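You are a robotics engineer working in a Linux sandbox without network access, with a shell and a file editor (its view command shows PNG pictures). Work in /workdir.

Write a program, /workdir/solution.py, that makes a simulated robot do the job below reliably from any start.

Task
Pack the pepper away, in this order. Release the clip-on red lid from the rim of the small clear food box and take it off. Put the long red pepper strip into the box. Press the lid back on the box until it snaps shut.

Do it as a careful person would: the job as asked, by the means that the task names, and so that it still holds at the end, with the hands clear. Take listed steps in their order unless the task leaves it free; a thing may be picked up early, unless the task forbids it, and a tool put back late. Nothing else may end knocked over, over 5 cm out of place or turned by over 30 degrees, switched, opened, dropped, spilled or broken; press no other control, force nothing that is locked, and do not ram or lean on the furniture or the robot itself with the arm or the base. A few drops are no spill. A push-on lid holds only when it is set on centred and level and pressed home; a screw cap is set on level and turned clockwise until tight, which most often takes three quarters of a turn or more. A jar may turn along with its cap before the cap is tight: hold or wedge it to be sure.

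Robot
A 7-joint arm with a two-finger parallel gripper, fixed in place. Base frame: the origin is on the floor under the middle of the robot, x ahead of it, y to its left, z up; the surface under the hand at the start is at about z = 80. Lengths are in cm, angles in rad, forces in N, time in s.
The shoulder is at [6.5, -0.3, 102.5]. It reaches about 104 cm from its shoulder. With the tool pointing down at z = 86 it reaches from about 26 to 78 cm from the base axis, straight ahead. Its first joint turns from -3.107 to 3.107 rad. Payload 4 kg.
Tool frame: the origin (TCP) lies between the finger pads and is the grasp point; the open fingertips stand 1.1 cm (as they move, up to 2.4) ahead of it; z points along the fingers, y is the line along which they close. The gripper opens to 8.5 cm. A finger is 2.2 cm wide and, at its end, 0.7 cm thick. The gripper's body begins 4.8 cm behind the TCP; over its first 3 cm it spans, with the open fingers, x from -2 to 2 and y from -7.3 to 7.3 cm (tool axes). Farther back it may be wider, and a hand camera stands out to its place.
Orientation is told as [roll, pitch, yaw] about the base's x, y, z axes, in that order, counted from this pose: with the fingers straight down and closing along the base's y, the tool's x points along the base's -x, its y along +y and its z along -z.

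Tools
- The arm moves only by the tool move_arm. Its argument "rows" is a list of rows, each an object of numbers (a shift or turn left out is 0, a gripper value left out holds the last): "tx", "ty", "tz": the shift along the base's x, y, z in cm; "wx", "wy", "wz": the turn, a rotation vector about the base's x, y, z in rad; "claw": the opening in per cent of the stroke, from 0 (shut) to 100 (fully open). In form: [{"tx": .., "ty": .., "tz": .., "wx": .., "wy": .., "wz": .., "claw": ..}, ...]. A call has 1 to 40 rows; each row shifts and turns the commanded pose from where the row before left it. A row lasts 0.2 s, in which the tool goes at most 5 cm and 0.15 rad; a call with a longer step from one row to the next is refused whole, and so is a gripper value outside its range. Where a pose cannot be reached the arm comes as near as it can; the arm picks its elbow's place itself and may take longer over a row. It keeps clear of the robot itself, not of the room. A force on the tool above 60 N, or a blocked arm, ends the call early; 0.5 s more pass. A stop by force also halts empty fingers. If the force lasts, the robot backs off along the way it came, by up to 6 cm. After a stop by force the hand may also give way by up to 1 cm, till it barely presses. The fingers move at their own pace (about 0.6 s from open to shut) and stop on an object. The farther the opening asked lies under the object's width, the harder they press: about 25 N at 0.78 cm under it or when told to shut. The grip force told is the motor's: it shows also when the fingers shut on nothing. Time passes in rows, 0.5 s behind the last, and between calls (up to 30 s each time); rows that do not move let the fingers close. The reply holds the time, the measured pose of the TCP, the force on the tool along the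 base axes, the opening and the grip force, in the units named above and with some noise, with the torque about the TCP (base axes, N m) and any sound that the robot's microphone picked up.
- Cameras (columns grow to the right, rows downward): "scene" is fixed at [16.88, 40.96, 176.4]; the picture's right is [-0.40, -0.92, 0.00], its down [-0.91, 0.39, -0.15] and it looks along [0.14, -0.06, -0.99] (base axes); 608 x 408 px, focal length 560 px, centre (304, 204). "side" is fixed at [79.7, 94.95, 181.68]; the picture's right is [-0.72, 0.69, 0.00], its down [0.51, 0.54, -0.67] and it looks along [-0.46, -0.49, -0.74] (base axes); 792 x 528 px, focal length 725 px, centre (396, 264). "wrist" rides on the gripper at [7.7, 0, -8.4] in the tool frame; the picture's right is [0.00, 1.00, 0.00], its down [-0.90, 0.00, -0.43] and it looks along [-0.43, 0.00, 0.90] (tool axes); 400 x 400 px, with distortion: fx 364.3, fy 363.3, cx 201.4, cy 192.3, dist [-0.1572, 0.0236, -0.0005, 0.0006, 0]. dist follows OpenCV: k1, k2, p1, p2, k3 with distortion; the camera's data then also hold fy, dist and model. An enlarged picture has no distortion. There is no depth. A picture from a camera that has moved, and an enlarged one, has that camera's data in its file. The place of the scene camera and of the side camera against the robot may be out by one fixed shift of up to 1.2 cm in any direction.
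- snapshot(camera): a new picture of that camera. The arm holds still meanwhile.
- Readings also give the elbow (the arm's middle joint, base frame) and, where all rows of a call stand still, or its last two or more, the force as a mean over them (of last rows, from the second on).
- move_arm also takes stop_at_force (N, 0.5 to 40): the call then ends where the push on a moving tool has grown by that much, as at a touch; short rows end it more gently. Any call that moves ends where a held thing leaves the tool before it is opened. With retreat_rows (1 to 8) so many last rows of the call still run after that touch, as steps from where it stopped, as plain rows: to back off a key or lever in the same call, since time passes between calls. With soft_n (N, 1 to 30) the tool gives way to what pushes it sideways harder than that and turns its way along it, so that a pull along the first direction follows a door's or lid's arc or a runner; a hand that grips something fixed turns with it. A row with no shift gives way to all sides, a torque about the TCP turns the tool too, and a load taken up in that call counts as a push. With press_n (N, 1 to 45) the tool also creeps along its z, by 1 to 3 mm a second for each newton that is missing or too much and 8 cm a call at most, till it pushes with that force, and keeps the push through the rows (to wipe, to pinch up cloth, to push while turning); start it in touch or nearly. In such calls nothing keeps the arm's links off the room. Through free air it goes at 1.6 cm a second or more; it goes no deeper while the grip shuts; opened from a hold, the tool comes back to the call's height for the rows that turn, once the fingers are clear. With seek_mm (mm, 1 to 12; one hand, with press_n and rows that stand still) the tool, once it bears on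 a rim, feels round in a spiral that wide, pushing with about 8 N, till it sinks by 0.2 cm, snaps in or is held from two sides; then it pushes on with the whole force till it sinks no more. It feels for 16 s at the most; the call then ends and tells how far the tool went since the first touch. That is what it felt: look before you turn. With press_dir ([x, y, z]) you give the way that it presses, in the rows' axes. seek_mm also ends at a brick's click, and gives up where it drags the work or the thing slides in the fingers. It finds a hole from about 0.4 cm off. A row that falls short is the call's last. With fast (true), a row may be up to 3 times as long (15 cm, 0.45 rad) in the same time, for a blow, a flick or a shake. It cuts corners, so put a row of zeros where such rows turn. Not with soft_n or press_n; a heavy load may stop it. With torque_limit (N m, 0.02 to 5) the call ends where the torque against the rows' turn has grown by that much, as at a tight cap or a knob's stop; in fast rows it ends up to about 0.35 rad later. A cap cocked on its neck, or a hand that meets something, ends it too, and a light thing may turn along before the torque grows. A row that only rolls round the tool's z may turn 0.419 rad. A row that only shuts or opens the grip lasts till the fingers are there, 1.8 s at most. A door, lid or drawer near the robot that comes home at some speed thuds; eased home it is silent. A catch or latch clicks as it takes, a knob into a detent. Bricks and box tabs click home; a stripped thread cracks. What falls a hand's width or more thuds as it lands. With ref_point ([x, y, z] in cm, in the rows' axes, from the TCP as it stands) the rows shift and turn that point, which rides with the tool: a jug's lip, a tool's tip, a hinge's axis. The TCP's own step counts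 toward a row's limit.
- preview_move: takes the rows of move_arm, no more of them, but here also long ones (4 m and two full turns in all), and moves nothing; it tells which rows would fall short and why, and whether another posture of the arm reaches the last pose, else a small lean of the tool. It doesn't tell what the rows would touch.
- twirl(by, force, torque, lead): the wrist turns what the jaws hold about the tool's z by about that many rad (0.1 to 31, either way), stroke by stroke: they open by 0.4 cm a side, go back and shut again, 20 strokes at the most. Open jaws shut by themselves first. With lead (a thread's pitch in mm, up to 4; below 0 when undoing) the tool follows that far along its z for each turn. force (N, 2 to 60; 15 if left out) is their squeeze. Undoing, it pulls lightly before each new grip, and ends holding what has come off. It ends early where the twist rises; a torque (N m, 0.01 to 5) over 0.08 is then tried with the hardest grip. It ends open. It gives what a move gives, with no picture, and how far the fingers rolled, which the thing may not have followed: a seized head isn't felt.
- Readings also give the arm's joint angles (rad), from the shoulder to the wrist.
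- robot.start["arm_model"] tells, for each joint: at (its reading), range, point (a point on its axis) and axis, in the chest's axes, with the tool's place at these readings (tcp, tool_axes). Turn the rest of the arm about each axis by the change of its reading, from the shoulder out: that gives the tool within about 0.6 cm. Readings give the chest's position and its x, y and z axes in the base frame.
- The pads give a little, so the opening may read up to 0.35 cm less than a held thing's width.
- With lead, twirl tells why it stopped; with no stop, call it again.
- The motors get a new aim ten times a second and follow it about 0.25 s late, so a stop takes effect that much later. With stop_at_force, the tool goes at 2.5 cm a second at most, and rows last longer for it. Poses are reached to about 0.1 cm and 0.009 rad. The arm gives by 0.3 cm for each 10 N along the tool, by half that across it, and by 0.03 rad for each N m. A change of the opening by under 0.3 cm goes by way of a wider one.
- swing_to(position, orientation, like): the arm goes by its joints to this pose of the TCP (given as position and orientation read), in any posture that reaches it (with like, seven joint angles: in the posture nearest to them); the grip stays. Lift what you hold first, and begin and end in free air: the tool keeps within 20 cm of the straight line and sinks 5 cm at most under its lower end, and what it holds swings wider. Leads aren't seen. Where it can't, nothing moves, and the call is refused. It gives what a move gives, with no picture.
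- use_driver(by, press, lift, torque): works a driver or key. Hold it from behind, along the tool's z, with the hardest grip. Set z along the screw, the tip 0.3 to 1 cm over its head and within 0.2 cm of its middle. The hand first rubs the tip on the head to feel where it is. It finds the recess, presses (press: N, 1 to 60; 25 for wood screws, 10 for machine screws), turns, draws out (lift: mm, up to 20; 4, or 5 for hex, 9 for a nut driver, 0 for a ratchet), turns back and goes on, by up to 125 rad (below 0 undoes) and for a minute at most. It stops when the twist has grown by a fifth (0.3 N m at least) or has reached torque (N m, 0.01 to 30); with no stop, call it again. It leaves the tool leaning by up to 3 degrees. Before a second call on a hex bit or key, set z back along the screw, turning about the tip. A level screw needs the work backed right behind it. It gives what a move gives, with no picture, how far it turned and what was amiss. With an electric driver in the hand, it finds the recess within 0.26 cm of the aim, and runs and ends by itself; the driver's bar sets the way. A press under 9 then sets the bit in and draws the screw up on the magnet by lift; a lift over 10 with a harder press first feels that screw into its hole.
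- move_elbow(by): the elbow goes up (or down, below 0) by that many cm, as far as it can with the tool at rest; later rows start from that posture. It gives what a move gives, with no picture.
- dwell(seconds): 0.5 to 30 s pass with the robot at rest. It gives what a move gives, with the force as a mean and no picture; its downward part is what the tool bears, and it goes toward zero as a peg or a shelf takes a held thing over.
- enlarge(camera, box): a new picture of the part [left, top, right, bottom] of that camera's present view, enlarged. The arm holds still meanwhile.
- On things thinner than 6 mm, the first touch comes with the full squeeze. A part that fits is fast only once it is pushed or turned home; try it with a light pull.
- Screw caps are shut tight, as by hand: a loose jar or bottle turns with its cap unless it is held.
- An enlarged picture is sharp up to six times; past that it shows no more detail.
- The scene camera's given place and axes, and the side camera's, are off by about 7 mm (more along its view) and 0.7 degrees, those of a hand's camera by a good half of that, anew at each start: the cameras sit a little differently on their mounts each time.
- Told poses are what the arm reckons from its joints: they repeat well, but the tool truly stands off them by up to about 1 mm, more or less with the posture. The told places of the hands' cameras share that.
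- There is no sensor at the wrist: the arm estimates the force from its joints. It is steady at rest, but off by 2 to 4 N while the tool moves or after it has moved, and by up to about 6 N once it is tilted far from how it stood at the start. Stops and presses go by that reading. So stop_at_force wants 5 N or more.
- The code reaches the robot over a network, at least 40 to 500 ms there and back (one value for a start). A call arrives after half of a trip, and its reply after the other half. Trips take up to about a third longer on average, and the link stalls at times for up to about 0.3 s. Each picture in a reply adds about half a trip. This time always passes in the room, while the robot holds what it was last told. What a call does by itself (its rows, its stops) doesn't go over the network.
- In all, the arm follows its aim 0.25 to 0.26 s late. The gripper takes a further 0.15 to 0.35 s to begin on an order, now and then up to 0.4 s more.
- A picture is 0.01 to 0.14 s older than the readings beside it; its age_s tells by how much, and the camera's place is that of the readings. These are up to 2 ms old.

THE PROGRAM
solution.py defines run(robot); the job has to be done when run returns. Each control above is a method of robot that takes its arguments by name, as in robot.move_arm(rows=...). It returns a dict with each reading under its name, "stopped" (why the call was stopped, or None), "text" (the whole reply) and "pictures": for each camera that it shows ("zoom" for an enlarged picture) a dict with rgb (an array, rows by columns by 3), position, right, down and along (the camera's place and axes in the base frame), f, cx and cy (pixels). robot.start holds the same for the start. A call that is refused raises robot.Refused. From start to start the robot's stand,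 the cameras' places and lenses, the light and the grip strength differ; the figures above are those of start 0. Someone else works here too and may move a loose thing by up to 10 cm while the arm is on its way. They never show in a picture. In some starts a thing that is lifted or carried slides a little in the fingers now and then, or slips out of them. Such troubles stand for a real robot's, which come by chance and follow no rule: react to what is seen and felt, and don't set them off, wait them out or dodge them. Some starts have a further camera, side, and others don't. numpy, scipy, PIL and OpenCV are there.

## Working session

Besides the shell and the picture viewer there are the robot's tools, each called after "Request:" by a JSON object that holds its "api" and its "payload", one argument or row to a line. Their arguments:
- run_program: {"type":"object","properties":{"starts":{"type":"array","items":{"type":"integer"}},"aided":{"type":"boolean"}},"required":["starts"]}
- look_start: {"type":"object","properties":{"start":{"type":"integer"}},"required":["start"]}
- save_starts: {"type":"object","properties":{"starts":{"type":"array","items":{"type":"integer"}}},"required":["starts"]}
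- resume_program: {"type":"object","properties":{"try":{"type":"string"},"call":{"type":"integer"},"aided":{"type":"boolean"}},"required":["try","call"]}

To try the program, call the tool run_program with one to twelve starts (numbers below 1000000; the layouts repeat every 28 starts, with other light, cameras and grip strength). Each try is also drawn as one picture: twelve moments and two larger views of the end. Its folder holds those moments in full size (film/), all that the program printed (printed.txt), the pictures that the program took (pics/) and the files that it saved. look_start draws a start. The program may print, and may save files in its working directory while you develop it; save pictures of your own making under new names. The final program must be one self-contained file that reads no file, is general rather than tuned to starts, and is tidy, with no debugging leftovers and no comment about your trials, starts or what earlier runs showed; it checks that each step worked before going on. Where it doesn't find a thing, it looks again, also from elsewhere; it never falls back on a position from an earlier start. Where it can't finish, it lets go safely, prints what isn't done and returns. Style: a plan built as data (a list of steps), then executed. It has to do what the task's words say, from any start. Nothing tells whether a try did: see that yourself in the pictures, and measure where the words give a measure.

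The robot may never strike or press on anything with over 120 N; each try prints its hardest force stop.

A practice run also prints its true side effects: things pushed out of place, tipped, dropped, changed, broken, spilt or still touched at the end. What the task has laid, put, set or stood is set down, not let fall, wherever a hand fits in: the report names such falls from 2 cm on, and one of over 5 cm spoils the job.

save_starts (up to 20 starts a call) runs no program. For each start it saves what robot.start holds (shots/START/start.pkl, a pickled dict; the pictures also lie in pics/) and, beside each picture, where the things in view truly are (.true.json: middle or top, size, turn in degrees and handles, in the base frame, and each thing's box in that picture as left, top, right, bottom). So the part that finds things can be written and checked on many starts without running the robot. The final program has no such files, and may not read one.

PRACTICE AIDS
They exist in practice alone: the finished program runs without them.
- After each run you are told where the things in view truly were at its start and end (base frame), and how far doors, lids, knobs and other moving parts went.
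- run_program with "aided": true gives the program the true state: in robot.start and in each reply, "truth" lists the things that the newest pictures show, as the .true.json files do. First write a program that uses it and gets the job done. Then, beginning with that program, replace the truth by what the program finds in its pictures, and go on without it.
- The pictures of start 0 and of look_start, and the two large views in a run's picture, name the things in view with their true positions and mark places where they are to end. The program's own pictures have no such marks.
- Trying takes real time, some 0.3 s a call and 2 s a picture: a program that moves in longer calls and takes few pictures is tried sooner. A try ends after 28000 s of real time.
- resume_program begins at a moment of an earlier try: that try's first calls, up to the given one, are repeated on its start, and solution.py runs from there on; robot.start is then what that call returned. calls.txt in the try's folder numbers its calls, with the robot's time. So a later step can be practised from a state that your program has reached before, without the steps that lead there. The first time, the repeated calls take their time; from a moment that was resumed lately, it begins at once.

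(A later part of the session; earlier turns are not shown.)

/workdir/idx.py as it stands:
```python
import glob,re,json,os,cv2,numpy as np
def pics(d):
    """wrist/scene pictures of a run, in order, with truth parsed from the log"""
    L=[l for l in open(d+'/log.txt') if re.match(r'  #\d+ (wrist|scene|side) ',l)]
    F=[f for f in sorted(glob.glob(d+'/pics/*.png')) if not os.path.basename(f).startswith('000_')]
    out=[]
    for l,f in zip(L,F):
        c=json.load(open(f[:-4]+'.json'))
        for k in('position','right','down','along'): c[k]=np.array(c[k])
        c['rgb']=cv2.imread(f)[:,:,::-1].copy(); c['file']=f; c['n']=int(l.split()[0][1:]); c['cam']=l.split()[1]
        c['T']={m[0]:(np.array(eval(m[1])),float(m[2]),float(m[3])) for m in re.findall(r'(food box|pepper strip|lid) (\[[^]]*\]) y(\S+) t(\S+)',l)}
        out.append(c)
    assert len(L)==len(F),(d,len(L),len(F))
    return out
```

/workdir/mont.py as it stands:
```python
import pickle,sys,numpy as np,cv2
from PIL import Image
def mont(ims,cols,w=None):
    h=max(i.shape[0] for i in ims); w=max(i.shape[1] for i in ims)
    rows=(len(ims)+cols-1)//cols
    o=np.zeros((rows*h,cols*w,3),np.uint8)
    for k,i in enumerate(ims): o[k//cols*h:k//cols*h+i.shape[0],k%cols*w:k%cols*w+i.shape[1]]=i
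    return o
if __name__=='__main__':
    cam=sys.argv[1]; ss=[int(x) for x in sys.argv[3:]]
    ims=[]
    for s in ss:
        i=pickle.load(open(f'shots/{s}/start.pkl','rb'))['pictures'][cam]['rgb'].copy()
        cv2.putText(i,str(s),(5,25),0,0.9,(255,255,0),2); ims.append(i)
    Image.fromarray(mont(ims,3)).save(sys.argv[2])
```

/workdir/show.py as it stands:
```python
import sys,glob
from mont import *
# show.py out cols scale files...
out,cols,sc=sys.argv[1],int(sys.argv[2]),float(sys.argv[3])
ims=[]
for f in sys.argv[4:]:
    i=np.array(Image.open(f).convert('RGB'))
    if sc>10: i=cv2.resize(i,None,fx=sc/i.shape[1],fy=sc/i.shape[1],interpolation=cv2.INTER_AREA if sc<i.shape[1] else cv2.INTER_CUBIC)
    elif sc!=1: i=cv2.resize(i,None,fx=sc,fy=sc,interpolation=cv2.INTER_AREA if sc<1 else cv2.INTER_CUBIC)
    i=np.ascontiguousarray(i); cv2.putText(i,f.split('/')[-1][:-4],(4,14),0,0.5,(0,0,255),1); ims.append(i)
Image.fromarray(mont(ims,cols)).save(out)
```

```bash
cd /workdir; ls runs | tail -20; cat runs/028_start14/log.txt | cut -c1-260 | head -120
```

```text
023_start3
024_start3
025_start3
026_start3
027_start0
027_start1
027_start2
027_start39
028_start10
028_start11
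028_start12
028_start13
028_start14
028_start15
028_start4
028_start5
028_start6
028_start7
028_start8
028_start9
SCENE [15.5308094  55.08937454] 2.3540189538978593 [47.65155411 50.19807434] 2.266440169081304
  #1 t=3 n12 p[17.87, 52.82, 100.42] o[0.0, 0.44, -0.78] F[1, 1, -2] w8.52/0.1 j[1.0, 0.5, -0.1, 1.5, -0.4, 1.1, 1.4] 
  #2 wrist food box [15.5, 53.7, 83.0] y-45.0 t0 | pepper strip [47.4, 48.8, 81.2] y-45.0 t1 | lid [15.5, 53.7, 85.9] y-45.0 t0
LID {'xy': [15.858, 53.717], 'yaw': 2.359, 'length': 16.361, 'width': 9.396, 'radius': 2.859, 'error': 0.009, 'heading': 2.359, 'z': 85.9}
  #3 t=12 n27 p[12.69, 52.78, 100.42] o[0.0, 0.44, -2.89] F[1, 2, 0] w8.52/0.0 j[1.7, 0.5, -0.0, 1.4, 0.5, 1.2, -1.6] 
  #4 wrist food box [15.5, 53.7, 83.0] y-45.0 t0 | pepper strip [47.4, 48.8, 81.2] y-45.0 t1 | lid [15.5, 53.7, 85.9] y-45.0 t0
LID {'xy': [15.326, 53.466], 'yaw': 2.36, 'length': 16.305, 'width': 9.367, 'radius': 2.848, 'error': 0.009, 'heading': -0.782, 'z': 85.9}
  #5 t=18 n27 p[18.13, 51.51, 100.38] o[-0.0, 0.44, -0.79] F[-3, 3, -1] w8.52/0.0 j[0.5, 0.7, -1.1, 1.5, 0.3, 1.0, 0.9] 
  #6 wrist food box [15.5, 53.7, 83.0] y-45.0 t0 | pepper strip [47.4, 48.8, 81.2] y-45.0 t1 | lid [15.5, 53.7, 85.9] y-45.0 t0
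LID {'xy': [15.843, 53.639], 'yaw': 2.36, 'length': 16.36, 'width': 9.406, 'radius': 2.873, 'error': 0.008, 'heading': 2.36, 'z': 85.9}
OFFSET [-0.17422155 -0.2605808 ]
  #7 t=20 n3 p[18.18, 51.35, 100.47] o[0.0, 0.45, -0.78] F[-1, 1, -1] w8.52/0.1 j[0.5, 0.7, -1.1, 1.5, 0.2, 1.0, 0.9] 
  #8 wrist food box [15.5, 53.7, 83.0] y-45.0 t0 | pepper strip [47.4, 48.8, 81.2] y-45.0 t1 | lid [15.5, 53.7, 85.9] y-45.0 t0
LID {'xy': [15.536, 53.714], 'yaw': 2.36, 'length': 16.367, 'width': 9.396, 'radius': 2.869, 'error': 0.007, 'heading': 2.36, 'z': 85.9}
  #9 t=23 n8 p[25.46, 43.85, 91.05] o[0.01, 1.08, -0.78] F[-1, 3, 0] w8.52/0.2 j[-0.1, 1.3, -1.3, 1.8, 0.2, 0.7, 1.5] 
  #10 t=27 n18 p[24.79, 44.62, 82.5] o[-0.01, 1.08, -0.79] F[0, 1, -2] w8.52/0.2 j[-0.1, 1.4, -1.2, 1.8, 0.3, 0.6, 1.5] 
  #11 wrist food box [15.5, 53.7, 83.0] y-45.0 t0 | pepper strip [47.4, 48.8, 81.2] y-45.0 t1 | lid [15.5, 53.7, 85.9] y-45.0 t0
  #12 t=32 n18 p[19.57, 49.6, 82.48] o[-0.0, 1.08, -0.78] F[-1, 3, -1] w8.52/0.0 j[0.1, 1.4, -1.2, 1.8, 0.3, 0.5, 1.5] 
  #13 wrist food box [15.5, 53.7, 83.0] y-45.0 t0 | pepper strip [47.4, 48.8, 81.2] y-45.0 t1 | lid [15.5, 53.7, 85.9] y-45.0 t0
  #14 t=34 n1 p[19.58, 49.6, 82.49] o[-0.0, 1.08, -0.78] F[-1, 4, 0] w7.75/26.6 j[0.1, 1.4, -1.2, 1.8, 0.3, 0.5, 1.5] 
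  #15 t=41 n32 p[19.93, 49.41, 83.1] o[-0.0, 0.46, -0.78] F[1, 0, 2] w7.72/26.1 j[0.5, 0.9, -0.8, 1.8, 0.3, 0.6, 1.0] heard: pop
  #16 wrist food box [15.3, 54.0, 83.1] y-45.0 t1 | pepper strip [47.4, 48.8, 81.2] y-45.0 t1 | lid [15.2, 54.0, 86.2] y-45.0 t1
  #17 t=43 n1 p[19.88, 49.4, 82.97] o[-0.0, 0.44, -0.78] F[0, 3, -1] w8.52/0.0 j[0.6, 0.9, -0.8, 1.8, 0.3, 0.6, 1.0] 
  #18 t=45 n6 p[20.66, 48.66, 82.99] o[-0.0, 0.44, -0.78] F[-1, 2, -1] w8.52/0.0 j[0.5, 0.8, -0.8, 1.8, 0.3, 0.6, 1.0] 
  #19 t=47 n6 p[24.49, 44.82, 84.0] o[-0.0, 0.44, -0.78] F[-2, 2, 1] w8.52/0.1 j[0.4, 0.8, -0.9, 1.8, 0.3, 0.6, 1.1] 
  #20 t=49 n4 p[24.44, 44.81, 93.98] o[-0.0, 0.44, -0.78] F[0, 2, -2] w8.52/0.1 j[0.3, 0.7, -1.0, 1.7, 0.2, 0.9, 1.1] 
  #21 t=50 n5 p[17.86, 51.47, 100.6] o[0.0, 0.45, -0.78] F[-2, 1, 0] w8.52/0.0 j[0.5, 0.6, -1.0, 1.5, 0.2, 1.0, 1.0] 
  #22 wrist food box [15.2, 54.0, 83.0] y-45.0 t0 | pepper strip [47.4, 48.8, 81.2] y-45.0 t1 | lid [15.2, 54.0, 86.1] y-45.0 t0
LID {'xy': [15.187, 53.967], 'yaw': 2.352, 'length': 16.327, 'width': 9.373, 'radius': 2.855, 'error': 0.007, 'heading': 2.352, 'z': 86.1}
  #23 t=53 n6 p[22.8, 46.39, 92.12] o[-0.0, 0.0, -0.79] F[1, 1, -2] w5.83/0.1 j[0.8, 0.7, -0.7, 1.5, 0.4, 1.1, 0.8] 
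  #24 t=56 n11 p[22.58, 46.39, 86.57] o[0.0, -0.0, -0.79] F[-1, 2, 0] w5.83/0.0 j[0.8, 0.7, -0.7, 1.6, 0.5, 1.0, 0.7] 
  #25 t=58 n7 p[21.64, 47.48, 86.64] o[0.0, -0.0, -0.79] F[1, 2, -1] w5.83/0.0 j[0.9, 0.7, -0.6, 1.6, 0.5, 1.0, 0.7] 
  #26 t=60 n1 p[21.66, 47.48, 86.66] o[0.0, -0.0, -0.79] F[1, 1, -1] w4.99/27.0 j[0.9, 0.7, -0.6, 1.6, 0.5, 1.0, 0.7] 
HOLD (np.float64(9.164009915934786), np.float64(0.5600000000000023))
  #27 wrist food box [15.2, 54.0, 83.0] y-45.0 t0 | pepper strip [47.4, 48.8, 81.2] y-45.0 t1 | lid [15.2, 54.0, 86.1] y-45.0 t0
  #28 t=63 n9 p[21.7, 47.52, 89.91] o[-0.0, 0.0, -0.79] F[0, 3, -2] w4.99/26.9 j[0.8, 0.7, -0.7, 1.5, 0.5, 1.1, 0.7] 
  #29 wrist food box [15.2, 54.0, 83.0] y-45.0 t0 | pepper strip [47.4, 48.8, 81.2] y-45.0 t1 | lid [15.2, 54.0, 89.3] y-45.0 t0
  #30 t=66 n11 p[36.45, 32.47, 89.83] o[0.0, -0.01, -0.8] F[1, 3, -1] w4.99/26.5 j[0.4, 0.6, -0.7, 1.7, 0.5, 1.0, 1.1] 
  #31 wrist food box [15.2, 54.0, 83.0] y-45.0 t0 | pepper strip [47.4, 48.8, 81.2] y-45.0 t1 | lid [30.0, 39.1, 89.2] y-46.0 t0
  #32 t=69 n6 p[36.35, 32.61, 83.3] o[-0.0, 0.0, -0.79] F[1, 2, -2] w4.99/26.5 j[0.4, 0.7, -0.6, 1.8, 0.5, 0.8, 1.1] 
  #33 wrist food box [15.2, 54.0, 83.0] y-45.0 t0 | pepper strip [47.4, 48.8, 81.2] y-45.0 t1 | lid [29.9, 39.2, 82.8] y-45.0 t1
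  #34 t=72 n7 p[36.36, 32.58, 82.46] o[0.0, -0.0, -0.78] F[1, 1, -1] w4.99/26.8 j[0.4, 0.7, -0.6, 1.8, 0.6, 0.8, 1.0] stopped in row 7: the force on the tool changed by as much as was asked; the commanded pos
  #35 t=73 n1 p[36.4, 32.5, 82.46] o[0.0, -0.0, -0.78] F[1, 2, -1] w6.08/0.1 j[0.4, 0.7, -0.6, 1.8, 0.6, 0.8, 1.0] 
  #36 t=75 n4 p[37.28, 31.61, 82.68] o[0.0, 0.0, -0.78] F[1, 2, -1] w6.08/0.1 j[0.4, 0.7, -0.6, 1.8, 0.6, 0.8, 1.1] 
  #37 t=76 n5 p[37.26, 31.65, 94.7] o[0.0, 0.0, -0.78] F[1, 2, -1] w6.08/0.0 j[0.3, 0.5, -0.8, 1.6, 0.4, 1.1, 1.2] 
  #38 t=79 n11 p[17.61, 51.72, 100.04] o[-0.0, 0.44, -0.79] F[0, 2, -1] w8.47/0.2 j[0.6, 0.6, -0.9, 1.5, 0.1, 1.0, 1.0] 
  #39 wrist food box [15.2, 54.0, 83.0] y-45.0 t0 | pepper strip [47.4, 48.8, 81.2] y-45.0 t1 | lid [29.9, 39.0, 81.8] y-45.0 t0
  #40 t=82 n6 p[17.45, 51.65, 113.15] o[-0.0, 0.45, -0.79] F[-1, 2, -2] w8.47/0.1 j[0.6, 0.5, -0.9, 1.2, 0.1, 1.4, 0.9] 
  #41 wrist food box [15.2, 54.0, 83.0] y-45.0 t0 | pepper strip [47.4, 48.8, 81.2] y-45.0 t1 | lid [29.9, 39.0, 81.8] y-45.0 t0
  #42 scene food box [15.2, 54.0, 83.0] y-45.0 t0 | pepper strip [47.4, 48.8, 81.2] y-45.0 t1 | lid [29.9, 39.0, 81.8] y-45.0 t0
  #43 t=86 n14 p[49.85, 47.71, 95.36] o[0.0, 0.45, -0.87] F[-1, 2, -2] w8.47/0.1 j[0.4, 1.0, -0.8, 0.8, 0.2, 1.4, 1.4] 
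  #44 wrist food box [15.2, 54.0, 83.0] y-45.0 t0 | pepper strip [47.4, 48.8, 81.2] y-45.0 t1 | lid [29.9, 39.0, 81.8] y-45.0 t0
PEP [47.36106873 48.79020309] 2.4309638696397826 6.950328350067139 2.4076595306396484
  #45 t=88 n3 p[47.91, 48.33, 88.02] o[-0.0, 0.3, -0.71] F[-1, 3, -2] w4.49/0.0 j[0.5, 1.1, -0.8, 0.9, 0.4, 1.3, 1.5] 
  #46 wrist food box [15.2, 54.0, 83.0] y-45.0 t0 | pepper strip [47.4, 48.8, 81.2] y-45.0 t1 | lid [29.9, 39.0, 81.8] y-45.0 t0
  #47 t=91 n10 p[47.96, 48.39, 83.31] o[0.0, 0.31, -0.71] F[0, 3, -2] w4.49/0.0 j[0.4, 1.1, -0.7, 0.9, 0.4, 1.2, 1.5] 
  #48 t=92 n1 p[47.91, 48.37, 83.33] o[0.01, 0.3, -0.71] F[-1, 1, 0] w2.88/0.1 j[0.4, 1.1, -0.7, 1.0, 0.4, 1.2, 1.5] 
  #49 t=94 n1 p[47.88, 48.35, 83.32] o[0.01, 0.3, -0.71] F[-2, 1, -1] w2.59/0.1 j[0.4, 1.1, -0.7, 1.0, 0.4, 1.2, 1.5] 
  #50 t=95 n1 p[47.89, 48.35, 83.32] o[0.01, 0.3, -0.71] F[-1, 1, 0] w2.4/2.1 j[0.4, 1.1, -0.7, 1.0, 0.4, 1.2, 1.5] 
  #51 t=97 n1 p[47.89, 48.35, 83.32] o[0.01, 0.3, -0.71] F[-1, 2, 0] w2.33/10.2 j[0.4, 1.1, -0.7, 1.0, 0.4, 1.2, 1.5] 
  #52 wrist food box [15.2, 54.0, 83.0] y-45.0 t0 | pepper strip [47.4, 48.9, 81.2] y-44.0 t1 | lid [29.9, 39.0, 81.8] y-45.0 t0
  #53 t=99 n5 p[47.88, 48.4, 86.31] o[0.01, 0.3, -0.71] F[0, 3, -1] w2.33/10.4 j[0.4, 1.1, -0.7, 0.9, 0.4, 1.3, 1.5] 
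  #54 t=100 n5 p[47.34, 48.79, 91.56] o[-0.0, -0.0, -0.71] F[0, 3, -1] w2.33/10.4 j[0.7, 1.0, -0.6, 0.8, 0.5, 1.4, 1.3] 
  #55 wrist food box [15.2, 54.0, 83.0] y-45.0 t0 | pepper strip [47.4, 48.9, 89.4] y-44.0 t18 | lid [29.9, 39.0, 81.8] y-45.0 t0
  #56 t=105 n18 p[15.13, 53.93, 91.46] o[0.0, 0.0, -0.79] F[1, 2, -2] w2.33/10.0 j[1.1, 0.8, -0.6, 1.3, 0.4, 1.2, 0.6] 
  #57 wrist food box [15.2, 54.0, 83.0] y-45.0 t0 | pepper strip [15.2, 54.0, 89.3] y-49.0 t17 | lid [29.9, 39.0, 81.8] y-45.0 t0
  #58 t=108 n6 p[15.21, 54.0, 85.95] o[0.0, 0.0, -0.79] F[1, 2, -2] w2.33/10.2 j[1.1, 0.8, -0.6, 1.4, 0.5, 1.1, 0.6] 
  #59 t=110 n7 p[15.2, 53.95, 84.33] o[0.0, 0.0, -0.79] F[1, 1, -2] w2.33/9.8 j[1.1, 0.8, -0.6, 1.4, 0.5, 1.0, 0.6] 
  #60 wrist food box [15.2, 54.0, 83.0] y-45.0 t0 | pepper strip [15.3, 54.1, 82.1] y-49.0 t17 | lid [29.9, 39.0, 81.8] y-45.0 t0
  #61 t=112 n1 p[15.2, 53.96, 84.33] o[0.0, 0.0, -0.79] F[0, 1, -2] w3.04/0.2 j[1.1, 0.8, -0.6, 1.4, 0.5, 1.0, 0.6] 
  #62 t=114 n8 p[15.26, 53.98, 94.38] o[0.0, 0.0, -0.79] F[0, 2, -2] w3.04/0.0 j[1.1, 0.7, -0.6, 1.3, 0.4, 1.3, 0.6] 
  #63 t=116 n7 p[17.51, 51.73, 100.04] o[0.0, 0.44, -0.78] F[-2, 2, -1] w8.47/0.1 j[0.6, 0.6, -0.9, 1.5, 0.1, 1.0, 1.0] 
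  #64 wrist food box [15.2, 54.0, 83.0] y-45.0 t0 | pepper strip [15.2, 53.7, 81.2] y-49.0 t26 | lid [29.9, 39.0, 81.8] y-45.0 t0
  #65 t=123 n27 p[12.03, 53.09, 100.02] o[0.0, 0.44, -2.89] F[0, 1, 0] w8.47/0.0 j[1.7, 0.5, -0.0, 1.4, 0.5, 1.2, -1.6] 
  #66 wrist food box [15.2, 54.0, 83.0] y-45.0 t0 | pepper strip [15.2, 53.7, 81.2] y-49.0 t26 | lid [29.9, 39.0, 81.8] y-45.0 t0
  #67 scene food box [15.2, 54.0, 83.0] y-45.0 t0 | pepper strip [15.2, 53.7, 81.2] y-49.0 t26 | lid [29.9, 39.0, 81.8] y-45.0 t0
  #68 t=130 n27 p[32.27, 36.81, 96.33] o[0.0, 0.45, -0.79] F[0, 1, -2] w8.47/0.1 j[-0.1, 0.8, -1.3, 1.6, 0.4, 1.1, 1.2] 
  #69 wrist food box [15.2, 54.0, 83.0] y-45.0 t0 | pepper strip [15.2, 53.7, 81.2] y-49.0 t26 | lid [29.9, 39.0, 81.8] y-45.0 t0
LID {'xy': [29.906, 39.003], 'yaw': 2.357, 'length': 16.397, 'width': 9.419, 'radius': 2.878, 'error': 0.007, 'heading': 2.357, 'z': 81.8}
  #70 t=133 n6 p[37.35, 31.52, 87.83] o[0.0, 0.0, -0.78] F[1, 2, -2] w5.8/0.1 j[0.2, 0.7, -1.0, 1.7, 0.7, 1.0, 1.0] 
  #71 t=136 n11 p[37.34, 31.47, 82.3] o[0.0, 0.0, -0.79] F[0, 0, 0] w5.8/0.0 j[0.2, 0.8, -0.9, 1.8, 0.8, 0.9, 0.9] 
  #72 t=138 n7 p[36.47, 32.52, 82.3] o[0.0, 0.0, -0.79] F[1, 1, -1] w5.8/0.0 j[0.3, 0.8, -0.9, 1.8, 0.8, 0.9, 0.8] 
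  #73 t=140 n1 p[36.48, 32.52, 82.31] o[0.0, 0.0, -0.79] F[1, 1, -2] w4.99/27.1 j[0.3, 0.8, -0.9, 1.8, 0.8, 0.9, 0.8] 
HOLD (np.float64(9.232608233576244), np.float64(0.5100000000000051))
  #74 wrist food box [15.2, 54.0, 83.0] y-45.0 t0 | pepper strip [15.2, 53.7, 81.2] y-49.0 t26 | lid [30.0, 39.1, 81.8] y-45.0 t0
  #75 t=142 n7 p[36.37, 32.51, 90.58] o[-0.0, -0.0, -0.78] F[0, 2, -4] w4.99/26.8 j[0.2, 0.7, -1.0, 1.7, 0.6, 1.1, 1.0] 
  #76 wrist food box [15.2, 54.0, 83.0] y-45.0 t0 | pepper strip [15.2, 53.7, 81.2] y-49.0 t26 | lid [29.8, 39.2, 88.1] y-45.0 t7
  #77 t=146 n11 p[22.18, 47.91, 90.39] o[-0.25, 0.0, -0.79] F[1, 0, -2] w4.99/26.6 j[0.8, 0.9, -0.9, 1.2, 0.5, 1.5, 0.7] 
  #78 wrist food box [3.3, 65.5, 83.0] y-43.0 t0 | pepper strip [3.4, 65.1, 81.2] y-47.0 t26 | lid [15.2, 54.1, 87.8] y-43.0 t17
  #79 scene food box [3.3, 65.5, 83.0] y-43.0 t0 | pepper strip [3.4, 65.1, 81.2] y-47.0 t26 | lid [15.2, 54.1, 87.8] y-43.0 t17
  #80 t=149 n11 p[22.27, 47.93, 87.89] o[-0.26, 0.0, -0.79] F[2, 2, -2] w4.99/26.5 j[0.8, 1.0, -0.9, 1.2, 0.5, 1.4, 0.7] 
  #81 t=154 n21 p[21.1, 46.9, 86.92] o[0.0, 0.0, -0.79] F[0, 2, -2] w4.99/26.7 j[0.7, 0.8, -0.9, 1.6, 0.7, 1.1, 0.5] 
  #82 wrist food box [3.1, 65.7, 83.0] y-43.0 t0 | pepper strip [3.2, 65.2, 81.2] y-47.0 t26 | lid [14.6, 53.6, 84.2] y-46.0 t9
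  #83 t=156 n1 p[21.08, 46.88, 86.91] o[0.0, 0.0, -0.79] F[0, 1, -1] w6.08/0.1 j[0.7, 0.8, -0.9, 1.6, 0.7, 1.1, 0.5] 
  #84 t=158 n4 p[21.99, 46.0, 86.9] o[0.0, 0.0, -0.79] F[0, 3, -1] w6.08/0.1 j[0.7, 0.8, -0.9, 1.6, 0.7, 1.1, 0.5] 
  #85 t=159 n3 p[21.93, 45.96, 94.93] o[0.0, 0.0, -0.79] F[0, 2, -2] w6.08/0.0 j[0.7, 0.7, -1.0, 1.5, 0.6, 1.3, 0.6] 
  #86 t=161 n7 p[17.56, 51.7, 100.58] o[0.0, 0.44, -0.78] F[0, 1, -1] w8.47/0.1 j[0.5, 0.7, -1.2, 1.5, 0.4, 1.1, 0.8] 
  #87 wrist food box [3.1, 65.7, 83.0] y-43.0 t0 | pepper strip [3.2, 65.2, 81.2] y-47.0 t26 | lid [14.8, 53.4, 81.8] y-47.0 t0
LID {'xy': [14.815, 53.429], 'yaw': 2.324, 'length': 14.041, 'width': 8.063, 'radius': 2.478, 'error': 0.008, 'heading': 2.324, 'z': 86.1}
  #88 t=164 n6 p[14.83, 53.42, 91.96] o[0.0, 0.01, -0.79] F[0, 2, -3] w0.0/21.0 j[1.0, 0.8, -0.9, 1.3, 0.6, 1.3, 0.5] 
  #89 t=168 n16 p[14.82, 53.38, 87.95] o[0.0, -0.0, -0.79] F[0, 1, -2] w0.0/20.7 j[1.0, 0.9, -0.8, 1.4, 0.6, 1.2, 0.5] 
  #90 t=171 n8 p[14.89, 53.43, 84.57] o[0.0, -0.0, -0.79] F[-1, -5, 21] w0.0/17.3 j[1.0, 0.9, -0.8, 1.4, 0.7, 1.1, 0.4] 
  #91 t=172 n5 p[14.87, 53.33, 95.3] o[0.0, -0.0, -0.79] F[-1, 0, -1] w0.0/20.9 j[1.0, 0.8, -0.9, 1.3, 0.6, 1.3, 0.5] 
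  #92 wrist food box [3.1, 65.7, 83.0] y-43.0 t0 | pepper strip [3.2, 65.2, 81.2] y-47.0 t26 | lid [14.8, 53.5, 81.8] y-47.0 t0
SOUNDS ['pop']
```

View /workdir/start0/pics/000_scene.png

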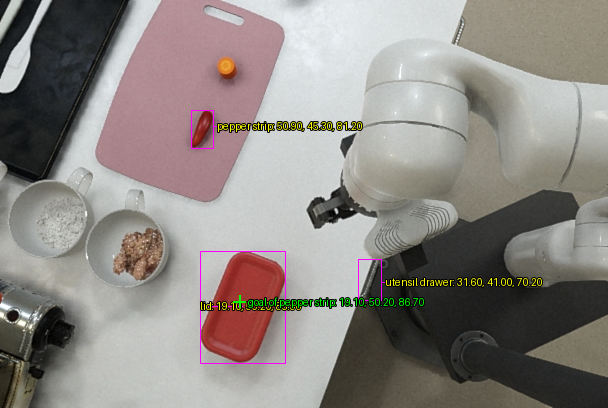

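```bash
cd /workdir; python3 -c "
import pickle,numpy as np
for s in range(40):
    d=pickle.load(open(f'shots/{s}/start.pkl','rb'))
    print(s,d['position'],np.round(d['orientation'],2).tolist(),np.round(d['joint angles'],2).tolist(),d['elbow'],list(d['pictures']))
print(d.keys()); print(d['arm_model'])
" | cut -c1-900; grep '#' runs/028_start15/log.txt | grep -v wrist | cut -c1-200 | head -14; grep -n 'wrist\|scene' runs/027_start2/log.txt | sed -n '14,24p' | cut -c1-200;
```

```text
0 [24.11, 28.89, 110.94] [0.0, 0.0, 0.0] [1.0, 0.07, -0.0, 1.59, 0.0, 1.49, 2.13] [7.89, 2.09, 144.52] ['scene', 'wrist', 'side']
1 [4.06, 37.4, 117.54] [0.0, 0.0, 0.0] [1.68, 0.15, 0.07, 1.28, -0.01, 1.71, 1.54] [5.9, 6.3, 144.09] ['scene', 'wrist', 'side']
2 [11.14, 35.98, 109.35] [0.0, 0.0, 0.0] [1.42, 0.12, 0.0, 1.57, 0.0, 1.44, 1.72] [7.3, 4.99, 144.2] ['scene', 'wrist', 'side']
3 [43.61, -14.72, 113.36] [0.0, -0.0, 0.0] [0.02, 0.22, 0.53, 1.35, -0.11, 1.6, -2.65] [15.52, -0.41, 143.49] ['scene', 'wrist', 'side']
4 [10.46, 36.18, 113.01] [0.0, 0.0, 0.0] [1.44, 0.12, 0.0, 1.46, 0.0, 1.56, 1.7] [7.18, 4.88, 144.32] ['scene', 'wrist', 'side']
5 [45.7, 18.8, 114.65] [0.0, 0.0, 0.0] [0.08, 0.35, -0.57, 1.16, 0.19, 1.68, 2.54] [20.29, 0.6, 141.99] ['scene', 'wrist', 'side']
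6 [47.37, 26.63, 109.14] [-0.0, -0.0, -0.0] [0.36, 0.46, -0.37, 1.14, 0.16, 1.56, 2.44] [23.61, 5.99, 140.19] ['scene', 'wrist', 'side']
7 [43.72, 14.28, 107.9] [0.0, 0.0, 0.0] [-0.32, 0.36, -0.98, 1.48, 0.3, 1.46, 2.48] [19.3, -5.29, 142.11] ['scene', 'wrist', 'side']
8 [18.58, 32.66, 115.44] [0.0, 0.0, 0.0] [1.19, 0.09, -0.01, 1.42, 0.0, 1.64, 1.94] [7.91, 3.21, 144.41] ['scene', 'wrist', 'side']
9 [4.74, 37.23, 113.03] [-0.0, 0.0, 0.0] [1.59, 0.14, -0.01, 1.44, 0.0, 1.57, 1.54] [6.4, 5.9, 144.1] ['scene', 'wrist', 'side']
10 [20.0, 31.87, 110.59] [0.0, 0.0, 0.0] [1.15, 0.08, -0.0, 1.58, 0.0, 1.48, 1.99] [7.89, 2.99, 144.39] ['scene', 'wrist', 'side']
11 [43.58, -14.78, 108.89] [0.0, -0.0, 0.0] [0.13, 0.24, 0.66, 1.49, -0.15, 1.46, -2.6] [16.4, 0.71, 143.29] ['scene', 'wrist', 'side']
12 [37.99, 31.8, 112.51] [0.0, 0.0, 0.0] [0.79, 0.33, 0.01, 1.2, -0.0, 1.61, 2.37] [16.0, 9.3, 142.3] ['scene', 'wrist', 'side']
13 [44.47, 31.26, 107.79] [0.0, 0.0, 0.0] [0.63, 0.45, -0.09, 1.18, 0.04, 1.52, 2.43] [21.09, 10.29, 140.4] ['scene', 'wrist', 'side']
14 [-3.62, 37.47, 110.58] [-0.0, 0.0, -0.0] [1.5, 0.2, -0.4, 1.46, 0.08, 1.5, 1.24] [7.2, 8.0, 143.8] ['scene', 'wrist', 'side']
15 [37.4, 4.85, 114.96] [0.0, -0.0, 0.0] [1.99, -0.45, 1.24, 1.55, 0.43, 1.73, 2.43] [14.18, -15.8, 140.61] ['scene', 'wrist', 'side']
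16 [35.29, 13.06, 116.3] [-0.0, -0.0, 0.0] [0.31, 0.02, -0.1, 1.46, 0.0, 1.66, 2.72] [6.91, -0.3, 144.51] ['scene', 'wrist', 'side']
17 [-7.61, 36.85, 109.64] [0.0, 0.0, 0.0] [1.36, 0.26, -0.75, 1.46, 0.18, 1.48, 1.04] [8.91, 10.2, 143.22] ['scene', 'wrist', 'side']
18 [-9.69, 36.34, 115.12] [0.0, 0.0, 0.0] [1.34, 0.3, -0.92, 1.28, 0.24, 1.67, 0.93] [9.5, 11.71, 142.82] ['scene', 'wrist', 'side']
19 [35.17, 29.64, 115.49] [0.0, 0.0, -0.0] [0.79, 0.25, -0.0, 1.22, 0.0, 1.67, 2.35] [13.61, 6.91, 143.3] ['scene', 'wrist', 'side']
20 [25.2, 27.95, 115.27] [0.0, 0.0, 0.0] [0.96, 0.06, -0.0, 1.46, 0.0, 1.62, 2.18] [7.88, 1.8, 144.5] ['scene', 'wrist', 'side']
21 [43.84, -2.1, 114.64] [0.0, -0.0, -0.0] [2.1, -0.59, 1.4, 1.4, 0.6, 1.81, 2.57] [18.49, -19.1, 137.82] ['scene', 'wrist', 'side']
22 [6.71, 36.99, 109.89] [0.0, 0.0, 0.0] [1.55, 0.14, -0.0, 1.54, 0.0, 1.46, 1.6] [6.72, 5.7, 144.19] ['scene', 'wrist', 'side']
23 [37.59, -2.12, 116.22] [0.0, 0.0, 0.0] [1.87, -0.55, 1.17, 1.51, 0.52, 1.83, 2.52] [13.3, -20.21, 138.71] ['scene', 'wrist', 'side']
24 [19.48, 32.2, 113.62] [0.0, 0.0, -0.0] [1.16, 0.08, -0.01, 1.48, 0.0, 1.58, 1.97] [7.89, 3.0, 144.39] ['scene', 'wrist', 'side']
25 [21.75, 30.7, 113.7] [0.0, 0.0, 0.0] [1.09, 0.07, -0.0, 1.49, 0.0, 1.58, 2.05] [7.91, 2.49, 144.4] ['scene', 'wrist', 'side']
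26 [-9.1, 36.52, 110.0] [0.0, 0.0, 0.0] [1.25, 0.33, -1.0, 1.44, 0.28, 1.52, 0.9] [10.99, 12.29, 142.41] ['scene', 'wrist', 'side']
27 [22.36, 39.11, 108.25] [0.0, -0.0, -0.0] [1.16, 0.27, -0.01, 1.43, 0.0, 1.45, 1.97] [10.9, 10.0, 142.98] ['scene', 'wrist', 'side']
28 [18.01, 32.99, 116.08] [0.0, 0.0, 0.0] [1.3, 0.09, 0.09, 1.4, -0.01, 1.66, 1.94] [7.48, 3.51, 144.41] ['scene', 'wrist', 'side']
29 [33.56, 17.0, 112.91] [0.0, 0.0, 0.0] [0.38, 0.03, -0.17, 1.56, 0.0, 1.55, 2.59] [7.2, -0.12, 144.5] ['scene', 'wrist', 'side']
30 [21.45, 40.64, 109.16] [0.0, 0.0, 0.0] [1.33, 0.29, 0.17, 1.37, -0.05, 1.48, 1.98] [9.49, 11.59, 142.82] ['scene', 'wrist', 'side']
31 [27.77, 25.47, 116.51] [0.0, 0.0, 0.0] [0.84, 0.05, -0.01, 1.42, 0.0, 1.66, 2.28] [7.9, 1.3, 144.52] ['scene', 'wrist', 'side']
32 [27.61, 25.58, 116.41] [0.0, 0.0, 0.0] [0.85, 0.05, -0.01, 1.43, 0.0, 1.66, 2.28] [7.81, 1.3, 144.49] ['scene', 'wrist', 'side']
33 [32.94, 32.05, 109.59] [0.0, 0.0, 0.0] [0.82, 0.26, -0.07, 1.4, 0.02, 1.48, 2.26] [13.6, 7.39, 143.2] ['scene', 'wrist', 'side']
34 [2.6, 37.54, 112.33] [0.0, 0.0, 0.0] [1.63, 0.15, -0.03, 1.45, 0.0, 1.54, 1.48] [6.19, 6.31, 144.1] ['scene', 'wrist', 'side']
35 [45.75, 4.58, 111.3] [0.0, 0.0, 0.0] [-0.66, 0.41, -1.19, 1.38, 0.38, 1.6, 2.65] [18.31, -10.7, 141.31] ['scene', 'wrist', 'side']
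36 [-8.9, 36.49, 114.46] [-0.0, 0.0, 0.0] [1.31, 0.3, -0.92, 1.3, 0.24, 1.65, 0.95] [9.89, 11.49, 142.8] ['scene', 'wrist', 'side']
37 [26.48, 33.4, 113.15] [0.0, 0.0, 0.0] [1.06, 0.18, 0.05, 1.38, -0.01, 1.58, 2.13] [10.29, 6.38, 143.79] ['scene', 'wrist', 'side']
38 [16.25, 33.94, 116.21] [0.0, 0.0, 0.0] [1.3, 0.1, 0.03, 1.38, -0.0, 1.66, 1.87] [7.61, 3.81, 144.4] ['scene', 'wrist', 'side']
39 [37.26, 5.35, 114.78] [0.0, 0.0, 0.0] [2.0, -0.44, 1.25, 1.55, 0.43, 1.72, 2.42] [14.2, -15.5, 140.7] ['scene', 'wrist', 'side']
dict_keys(['stopped', 'text', 'clock', 'position', 'orientation', 'force', 'ft_torque', 'grip_width', 'gripper_force', 'joint angles', 'elbow', 'chest position', 'chest axes', 'pictures', 'arm_model'])
{'at': [2.00399, -0.44454, 1.25053, 1.55387, 0.42603, 1.72142, 2.42461], 'range': [[-3.05433, 3.05433], [-2.19911, 2.19911], [-3.05433, 3.05433], [0.03491, 2.53073], [-3.05433, 3.05433], [-2.04204, 2.04204], [-3.05433, 3.05433]], 'point': [[6.0, 0.0, -12.84], [6.49, 0.23, 0.0], [10.86, -7.72, 18.99], [14.25, -15.52, 38.25], [29.37, -1.56, 41.65], [37.25, 5.33, 43.24], [37.25, 5.35, 26.5]], 'axis': [[0.0, 0.0, 1.0], [-0.9076, -0.4198, 0.0], [-0.1805, 0.3903, -0.9028], [-0.6454, 0.6456, 0.4081], [-0.7451, -0.6497, -0.1506], [-0.6571, 0.7538, -0.0005], [-0.0008, 0.0, 1.0]], 'slides': [False, False, False, False, False, False, False], 'tcp': [37.26, 5.35, 12.29], 'tool_axes': [[-1.0, 0.0, -0.0008], [0.0, 1.0, 0.0], [0.0008, 0.0, -1.0]]}
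  #1 t=5 n21 p[45.45, 25.32, 100.38] o[0.0, 0.45, -1.57] F[-1, 0, 0] w8.51/0.0 j[2.7, -0.5, 2.1, 1.7, 0.0, 0.9, 1.1] 
  #3 t=6 n3 p[44.07, 23.58, 100.36] o[0.0, 0.45, -1.58] F[-1, 2, 0] w8.51/0.0 j[2.6, -0.4, 2.0, 1.8, 0.0, 0.9, 1.1] 
  #5 t=12 n27 p[41.88, 27.45, 100.43] o[-0.01, 0.44, 2.97] F[-1, 2, 1] w8.51/0.0 j[3.1, -0.7, 1.6, 1.9, 1.1, 1.5, -1.9] out of reach, approached as far as the arm can: row 20 (row 20: joint 1 at its e
  #7 t=17 n22 p[44.02, 23.5, 100.44] o[-0.0, 0.45, -1.58] F[-1, 2, 0] w8.51/0.1 j[2.7, -1.3, 1.0, 1.8, 1.1, 1.6, 0.1] 
  #9 t=18 n3 p[44.03, 23.51, 100.46] o[-0.0, 0.44, -1.57] F[0, 2, -1] w8.51/0.0 j[2.7, -1.3, 1.0, 1.8, 1.1, 1.6, 0.1] 
  #11 t=21 n8 p[44.03, 14.03, 91.76] o[0.03, 1.03, -1.55] F[0, 2, -1] w8.51/0.0 j[2.2, -1.9, 1.0, 2.0, 1.1, 1.3, 0.5] the upper arm leant on something, up to 18 N stops so far: 1 stopped in row 8: the
  #12 t=26 n19 p[44.02, 14.05, 82.62] o[-0.0, 1.09, -1.58] F[1, 2, -1] w8.51/0.1 j[2.0, -1.9, 1.4, 2.0, 1.1, 1.1, 0.8] the upper arm leant on something, up to 19 N stops so far: 1
  #14 t=30 n19 p[44.03, 21.29, 82.69] o[0.01, 1.08, -1.57] F[1, 0, -3] w8.51/0.1 j[2.2, -1.9, 1.5, 2.1, 1.2, 0.9, 0.6] stops so far: 1
  #16 t=32 n1 p[44.02, 21.27, 82.71] o[0.01, 1.08, -1.57] F[1, -1, -2] w7.8/23.7 j[2.2, -1.9, 1.5, 2.1, 1.2, 0.9, 0.6] stops so far: 1
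  #17 t=39 n32 p[44.07, 20.9, 83.02] o[0.0, 0.45, -1.58] F[0, -1, 5] w7.73/21.8 j[2.5, -1.4, 1.5, 2.1, 1.3, 1.1, 0.2] heard: pop stops so far: 1
  #19 t=40 n1 p[44.05, 20.96, 82.91] o[-0.0, 0.44, -1.58] F[0, 0, -1] w8.51/0.0 j[2.5, -1.4, 1.5, 2.1, 1.3, 1.1, 0.2] stops so far: 1
  #20 t=42 n6 p[44.05, 19.92, 82.92] o[-0.0, 0.44, -1.58] F[0, 0, -1] w8.51/0.0 j[2.5, -1.4, 1.5, 2.1, 1.3, 1.1, 0.2] stops so far: 1
  #21 t=44 n6 p[44.04, 14.44, 83.9] o[-0.0, 0.44, -1.58] F[-1, 0, -2] w8.51/0.1 j[2.3, -1.4, 1.5, 2.1, 1.2, 1.1, 0.3] stops so far: 1
  #22 t=45 n4 p[44.0, 14.45, 93.97] o[0.0, 0.44, -1.58] F[0, 3, 0] w8.51/0.1 j[2.3, -1.2, 1.3, 2.0, 1.0, 1.3, 0.4] stops so far: 1
49:  #41 wrist food box [15.2, 54.1, 83.0] y-46.0 t0 | pepper strip [47.4, 48.8, 81.2] y-45.0 t1 | lid [29.7, 38.9, 81.8] y-45.0 t0
50:  #42 scene food box [15.2, 54.1, 83.0] y-46.0 t0 | pepper strip [47.4, 48.8, 81.2] y-45.0 t1 | lid [29.7, 38.9, 81.8] y-45.0 t0
52:  #44 wrist food box [15.2, 54.1, 83.0] y-46.0 t0 | pepper strip [47.4, 48.8, 81.2] y-45.0 t1 | lid [29.7, 38.9, 81.8] y-45.0 t0
55:  #46 wrist food box [15.2, 54.1, 83.0] y-46.0 t0 | pepper strip [47.4, 48.8, 81.2] y-45.0 t1 | lid [29.7, 38.9, 81.8] y-45.0 t0
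60:  #51 wrist food box [15.2, 54.1, 83.0] y-46.0 t0 | pepper strip [47.3, 48.8, 81.2] y-45.0 t2 | lid [29.7, 38.9, 81.8] y-45.0 t0
63:  #54 wrist food box [15.2, 54.1, 83.0] y-46.0 t0 | pepper strip [48.3, 48.3, 81.4] y-34.0 t17 | lid [29.7, 38.9, 81.8] y-45.0 t0
65:  #56 wrist food box [15.2, 54.1, 83.0] y-46.0 t0 | pepper strip [47.7, 47.5, 81.2] y-34.0 t26 | lid [29.7, 38.9, 81.8] y-45.0 t0
68:  #59 wrist food box [6.6, 57.0, 83.0] y-62.0 t0 | pepper strip [47.7, 47.5, 81.2] y-34.0 t26 | lid [29.7, 38.9, 81.8] y-45.0 t0
72:  #63 wrist food box [6.5, 57.0, 83.0] y-63.0 t0 | pepper strip [47.7, 47.5, 81.2] y-34.0 t26 | lid [29.7, 38.9, 81.8] y-45.0 t0
74:  #65 wrist food box [6.5, 57.0, 83.0] y-63.0 t0 | pepper strip [47.7, 47.5, 81.2] y-34.0 t26 | lid [29.7, 38.9, 81.8] y-45.0 t0
75:  #66 scene food box [6.5, 57.0, 83.0] y-63.0 t0 | pepper strip [47.7, 47.5, 81.2] y-34.0 t26 | lid [29.7, 38.9, 81.8] y-45.0 t0
```

```bash
cd /workdir; python3 -c "
from idx import *
for d,ns in (('runs/028_start14',(11,13,29,57,74,76,78,82)),('runs/028_start4',(29,31,57,60,78,82))):
    P=pics(d)
    print(' '.join(p['file'] for p in P if p['n'] in ns and p['cam']=='wrist'))
" > /tmp/f; python3 show.py v/a.png 5 300 $(cat /tmp/f); cat /tmp/f
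```

```text
runs/028_start14/pics/014_wrist.png runs/028_start14/pics/016_wrist.png runs/028_start14/pics/037_wrist.png runs/028_start14/pics/072_wrist.png runs/028_start14/pics/094_wrist.png runs/028_start14/pics/096_wrist.png runs/028_start14/pics/099_wrist.png runs/028_start14/pics/104_wrist.png
runs/028_start4/pics/037_wrist.png runs/028_start4/pics/039_wrist.png runs/028_start4/pics/071_wrist.png runs/028_start4/pics/097_wrist.png
```

View /workdir/v/a.png

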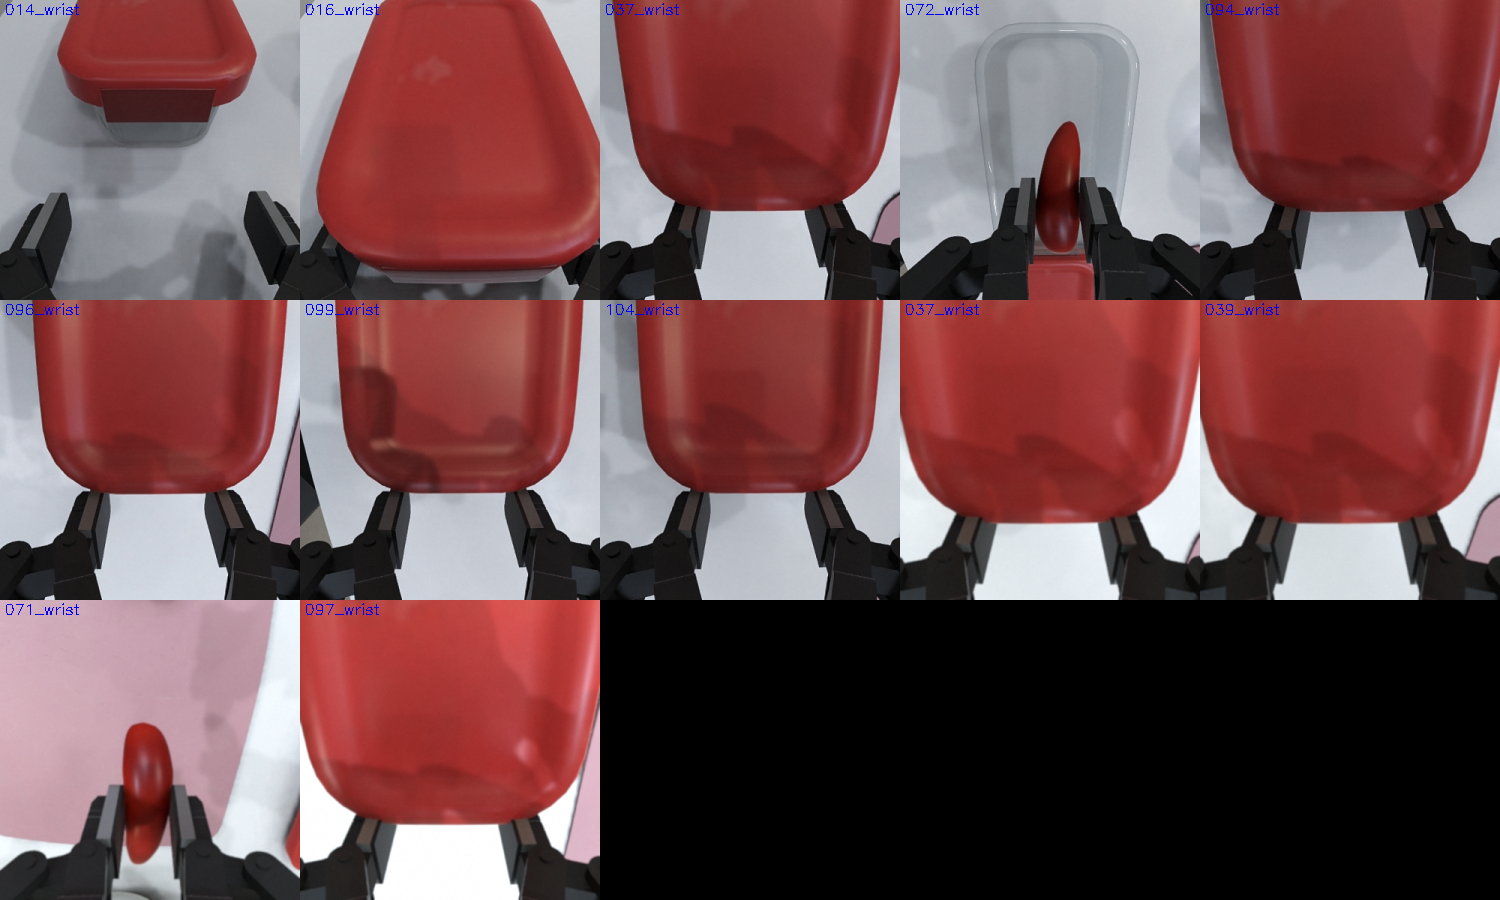

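```bash
cd /workdir; python3 -c "
import json
for t in json.load(open('shots/0/pics/'+[f for f in __import__('os').listdir('shots/0/pics') if f.endswith('scene.true.json')][0])):
    print(t)
" 2>&1 | cut -c1-250 | head -20
cat > fitmodel.py <<'E'
import numpy as np,cv2,math,sys
from idx import pics
from scipy.optimize import least_squares
from scipy.spatial.transform import Rotation as R
def contour(p,zoom=3):
    rgb = cv2.GaussianBlur(p["rgb"].astype(np.float32), (0, 0), 0.8)
    red, green, blue = cv2.split(cv2.resize(rgb, None, fx=zoom, fy=zoom))
    mask = (red - np.maximum(green, blue) - np.maximum(green - blue, 0)) > 0.16 * (red + green + blue) + 4
    cs,_=cv2.findContours(mask.astype(np.uint8), cv2.RETR_EXTERNAL, cv2.CHAIN_APPROX_NONE)
    c=max(cs,key=cv2.contourArea)[:,0]
    c=c[(c.min(1)>3)&(c.max(1)<mask.shape[0]-4)]
    c=(c[::max(1,len(c)//120)]+0.5)/zoom-0.5
    K=np.array([[p['f'],0,p['cx']],[0,p['fy'],p['cy']],[0,0,1]])
    return cv2.undistortPoints(c.reshape(-1,1,2).astype(float),K,np.array(p['dist'])).reshape(-1,2),c
def ring(L,W,r,z,n=9):
    a=np.linspace(0,np.pi/2,n); q=np.c_[L/2-r+r*np.cos(a),W/2-r+r*np.sin(a),np.full(n,z)]
    return np.vstack([q*[i,j,1] for i in(1,-1) for j in(1,-1)])
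def parts(m):
    L,W,r,z1,z0,i2,z2,fs,fz=m
    body=np.vstack([ring(L,W,r,z1),ring(L,W,r,z0),ring(L-2*i2,W-2*i2,r-i2,z2)])
    fl=[np.array([[s*x,y,z] for x in(fs-0.2,fs) for y in(-2.5,2.5) for z in(fz,-0.2)]) for s in(1,-1)]
    return [body]+fl
def dist(pts,uv):
    h=uv[cv2.convexHull((uv*1000).astype(np.float32),returnPoints=False)[:,0]]
    e=np.roll(h,-1,0)-h; n=np.c_[e[:,1],-e[:,0]]/np.linalg.norm(e,axis=1)[:,None]
    return (pts@n.T-(n*h).sum(1)).max(1)
def res(p,PP,c,Rl,err):
    A=np.array([p['right'],p['down'],p['along']]).T
    pos=p['position']+A@err[:3]; A=A@R.from_rotvec(err[3:6]).as_matrix()
    out=[]
    for P in PP:
        q=(P@Rl.T+c-pos)@A; out.append(dist(p['c'],q[:,:2]/q[:,2:]*(1+err[6])))
    return np.min(out,0)*p['f']
if __name__=='__main__':
    runs=['runs/028_start%d'%s for s in (4,5,6,8,9,14)]
    D=[]
    for d in runs:
        P=[p for p in pics(d) if p['cam']=='wrist']
        T=P[0]['T']['lid']; P=[p for p in P if np.allclose(p['T']['lid'][0],T[0]) and p['n']<20]
        for p in P: p['c'],_=contour(p)
        D.append((T,P)); print(d,T,len(P))
    m0=[17,9.8,3,0.5,-0.8,0.5,1.0,8.7,-1.8]
    def f(x):
        PP=parts(x[:9]); o=[]
        for k,(T,P) in enumerate(D):
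            e=x[9+7*k:16+7*k]
            for p in P: o.append(res(p,PP,T[0],R.from_euler('z',T[1],degrees=True).as_matrix(),e))
            o.append(e/[1,1,1,.02,.02,.02,.02]*0.3)
        return np.concatenate(o)
    x=np.r_[m0,np.zeros(7*len(D))]
    for fs in (3,0.5):
        r=least_squares(f,x,loss='cauchy',f_scale=fs,x_scale=np.r_[np.ones(9),np.tile([1,1,1,.03,.03,.03,.03],len(D))],max_nfev=25); x=r.x
        print(np.round(x[:9],3),np.median(abs(r.fun)))
    print(np.round(x[9:].reshape(-1,7),3))
    PP=parts(x[:9])
    for k,(T,P) in enumerate(D): print([round(float(np.median(abs(res(p,PP,T[0],R.from_euler('z',T[1],degrees=True).as_matrix(),x[9+7*k:16+7*k])))),2) for p in P])
E
time python3 fitmodel.py
```

```text
time_s
things
runs/028_start4 (array([19.1, 50.2, 85.9]), -45.0, 0.0) 7
runs/028_start5 (array([22.6, 53.7, 85.9]), -45.0, 0.0) 6
runs/028_start6 (array([15.5, 53.7, 85.9]), -45.0, 0.0) 6
runs/028_start8 (array([19.1, 50.2, 85.9]), -45.0, 0.0) 6
runs/028_start9 (array([22.6, 53.7, 85.9]), -45.0, 0.0) 6
runs/028_start14 (array([15.5, 53.7, 85.9]), -45.0, 0.0) 6
[16.622  9.612  2.663  0.462 -0.955  1.515  1.726  8.619 -1.723] 0.48469831551389636
[16.902  9.705  2.919  0.717 -0.817  5.22   3.839  8.746 -1.46 ] 0.2776900001183163
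[[ 0.09  -0.287  0.014  0.004  0.001  0.001 -0.01 ]
 [ 0.052  0.39   0.959  0.005  0.001  0.002 -0.003]
 [-0.017 -0.175 -0.068  0.002  0.002 -0.003 -0.006]
 [ 0.52   0.191 -0.531  0.01  -0.002 -0.004 -0.004]
 [ 0.033  0.247 -0.464  0.009  0.004  0.007 -0.002]
 [-0.643 -0.055 -0.835  0.008  0.016  0.002 -0.008]]
[0.36, 0.19, 1.19, 0.21, 0.16, 1.07, 0.28]
[0.21, 2.13, 0.13, 0.17, 0.95, 0.21]
[0.15, 3.41, 0.14, 0.2, 0.43, 0.26]
[0.16, 3.81, 0.16, 0.18, 0.42, 0.69]
[0.26, 0.44, 0.11, 0.13, 0.44, 0.41]
[0.31, 0.4, 0.23, 0.12, 0.33, 0.61]
real	0m12.445s
user	0m15.290s
sys	0m0.496s
```

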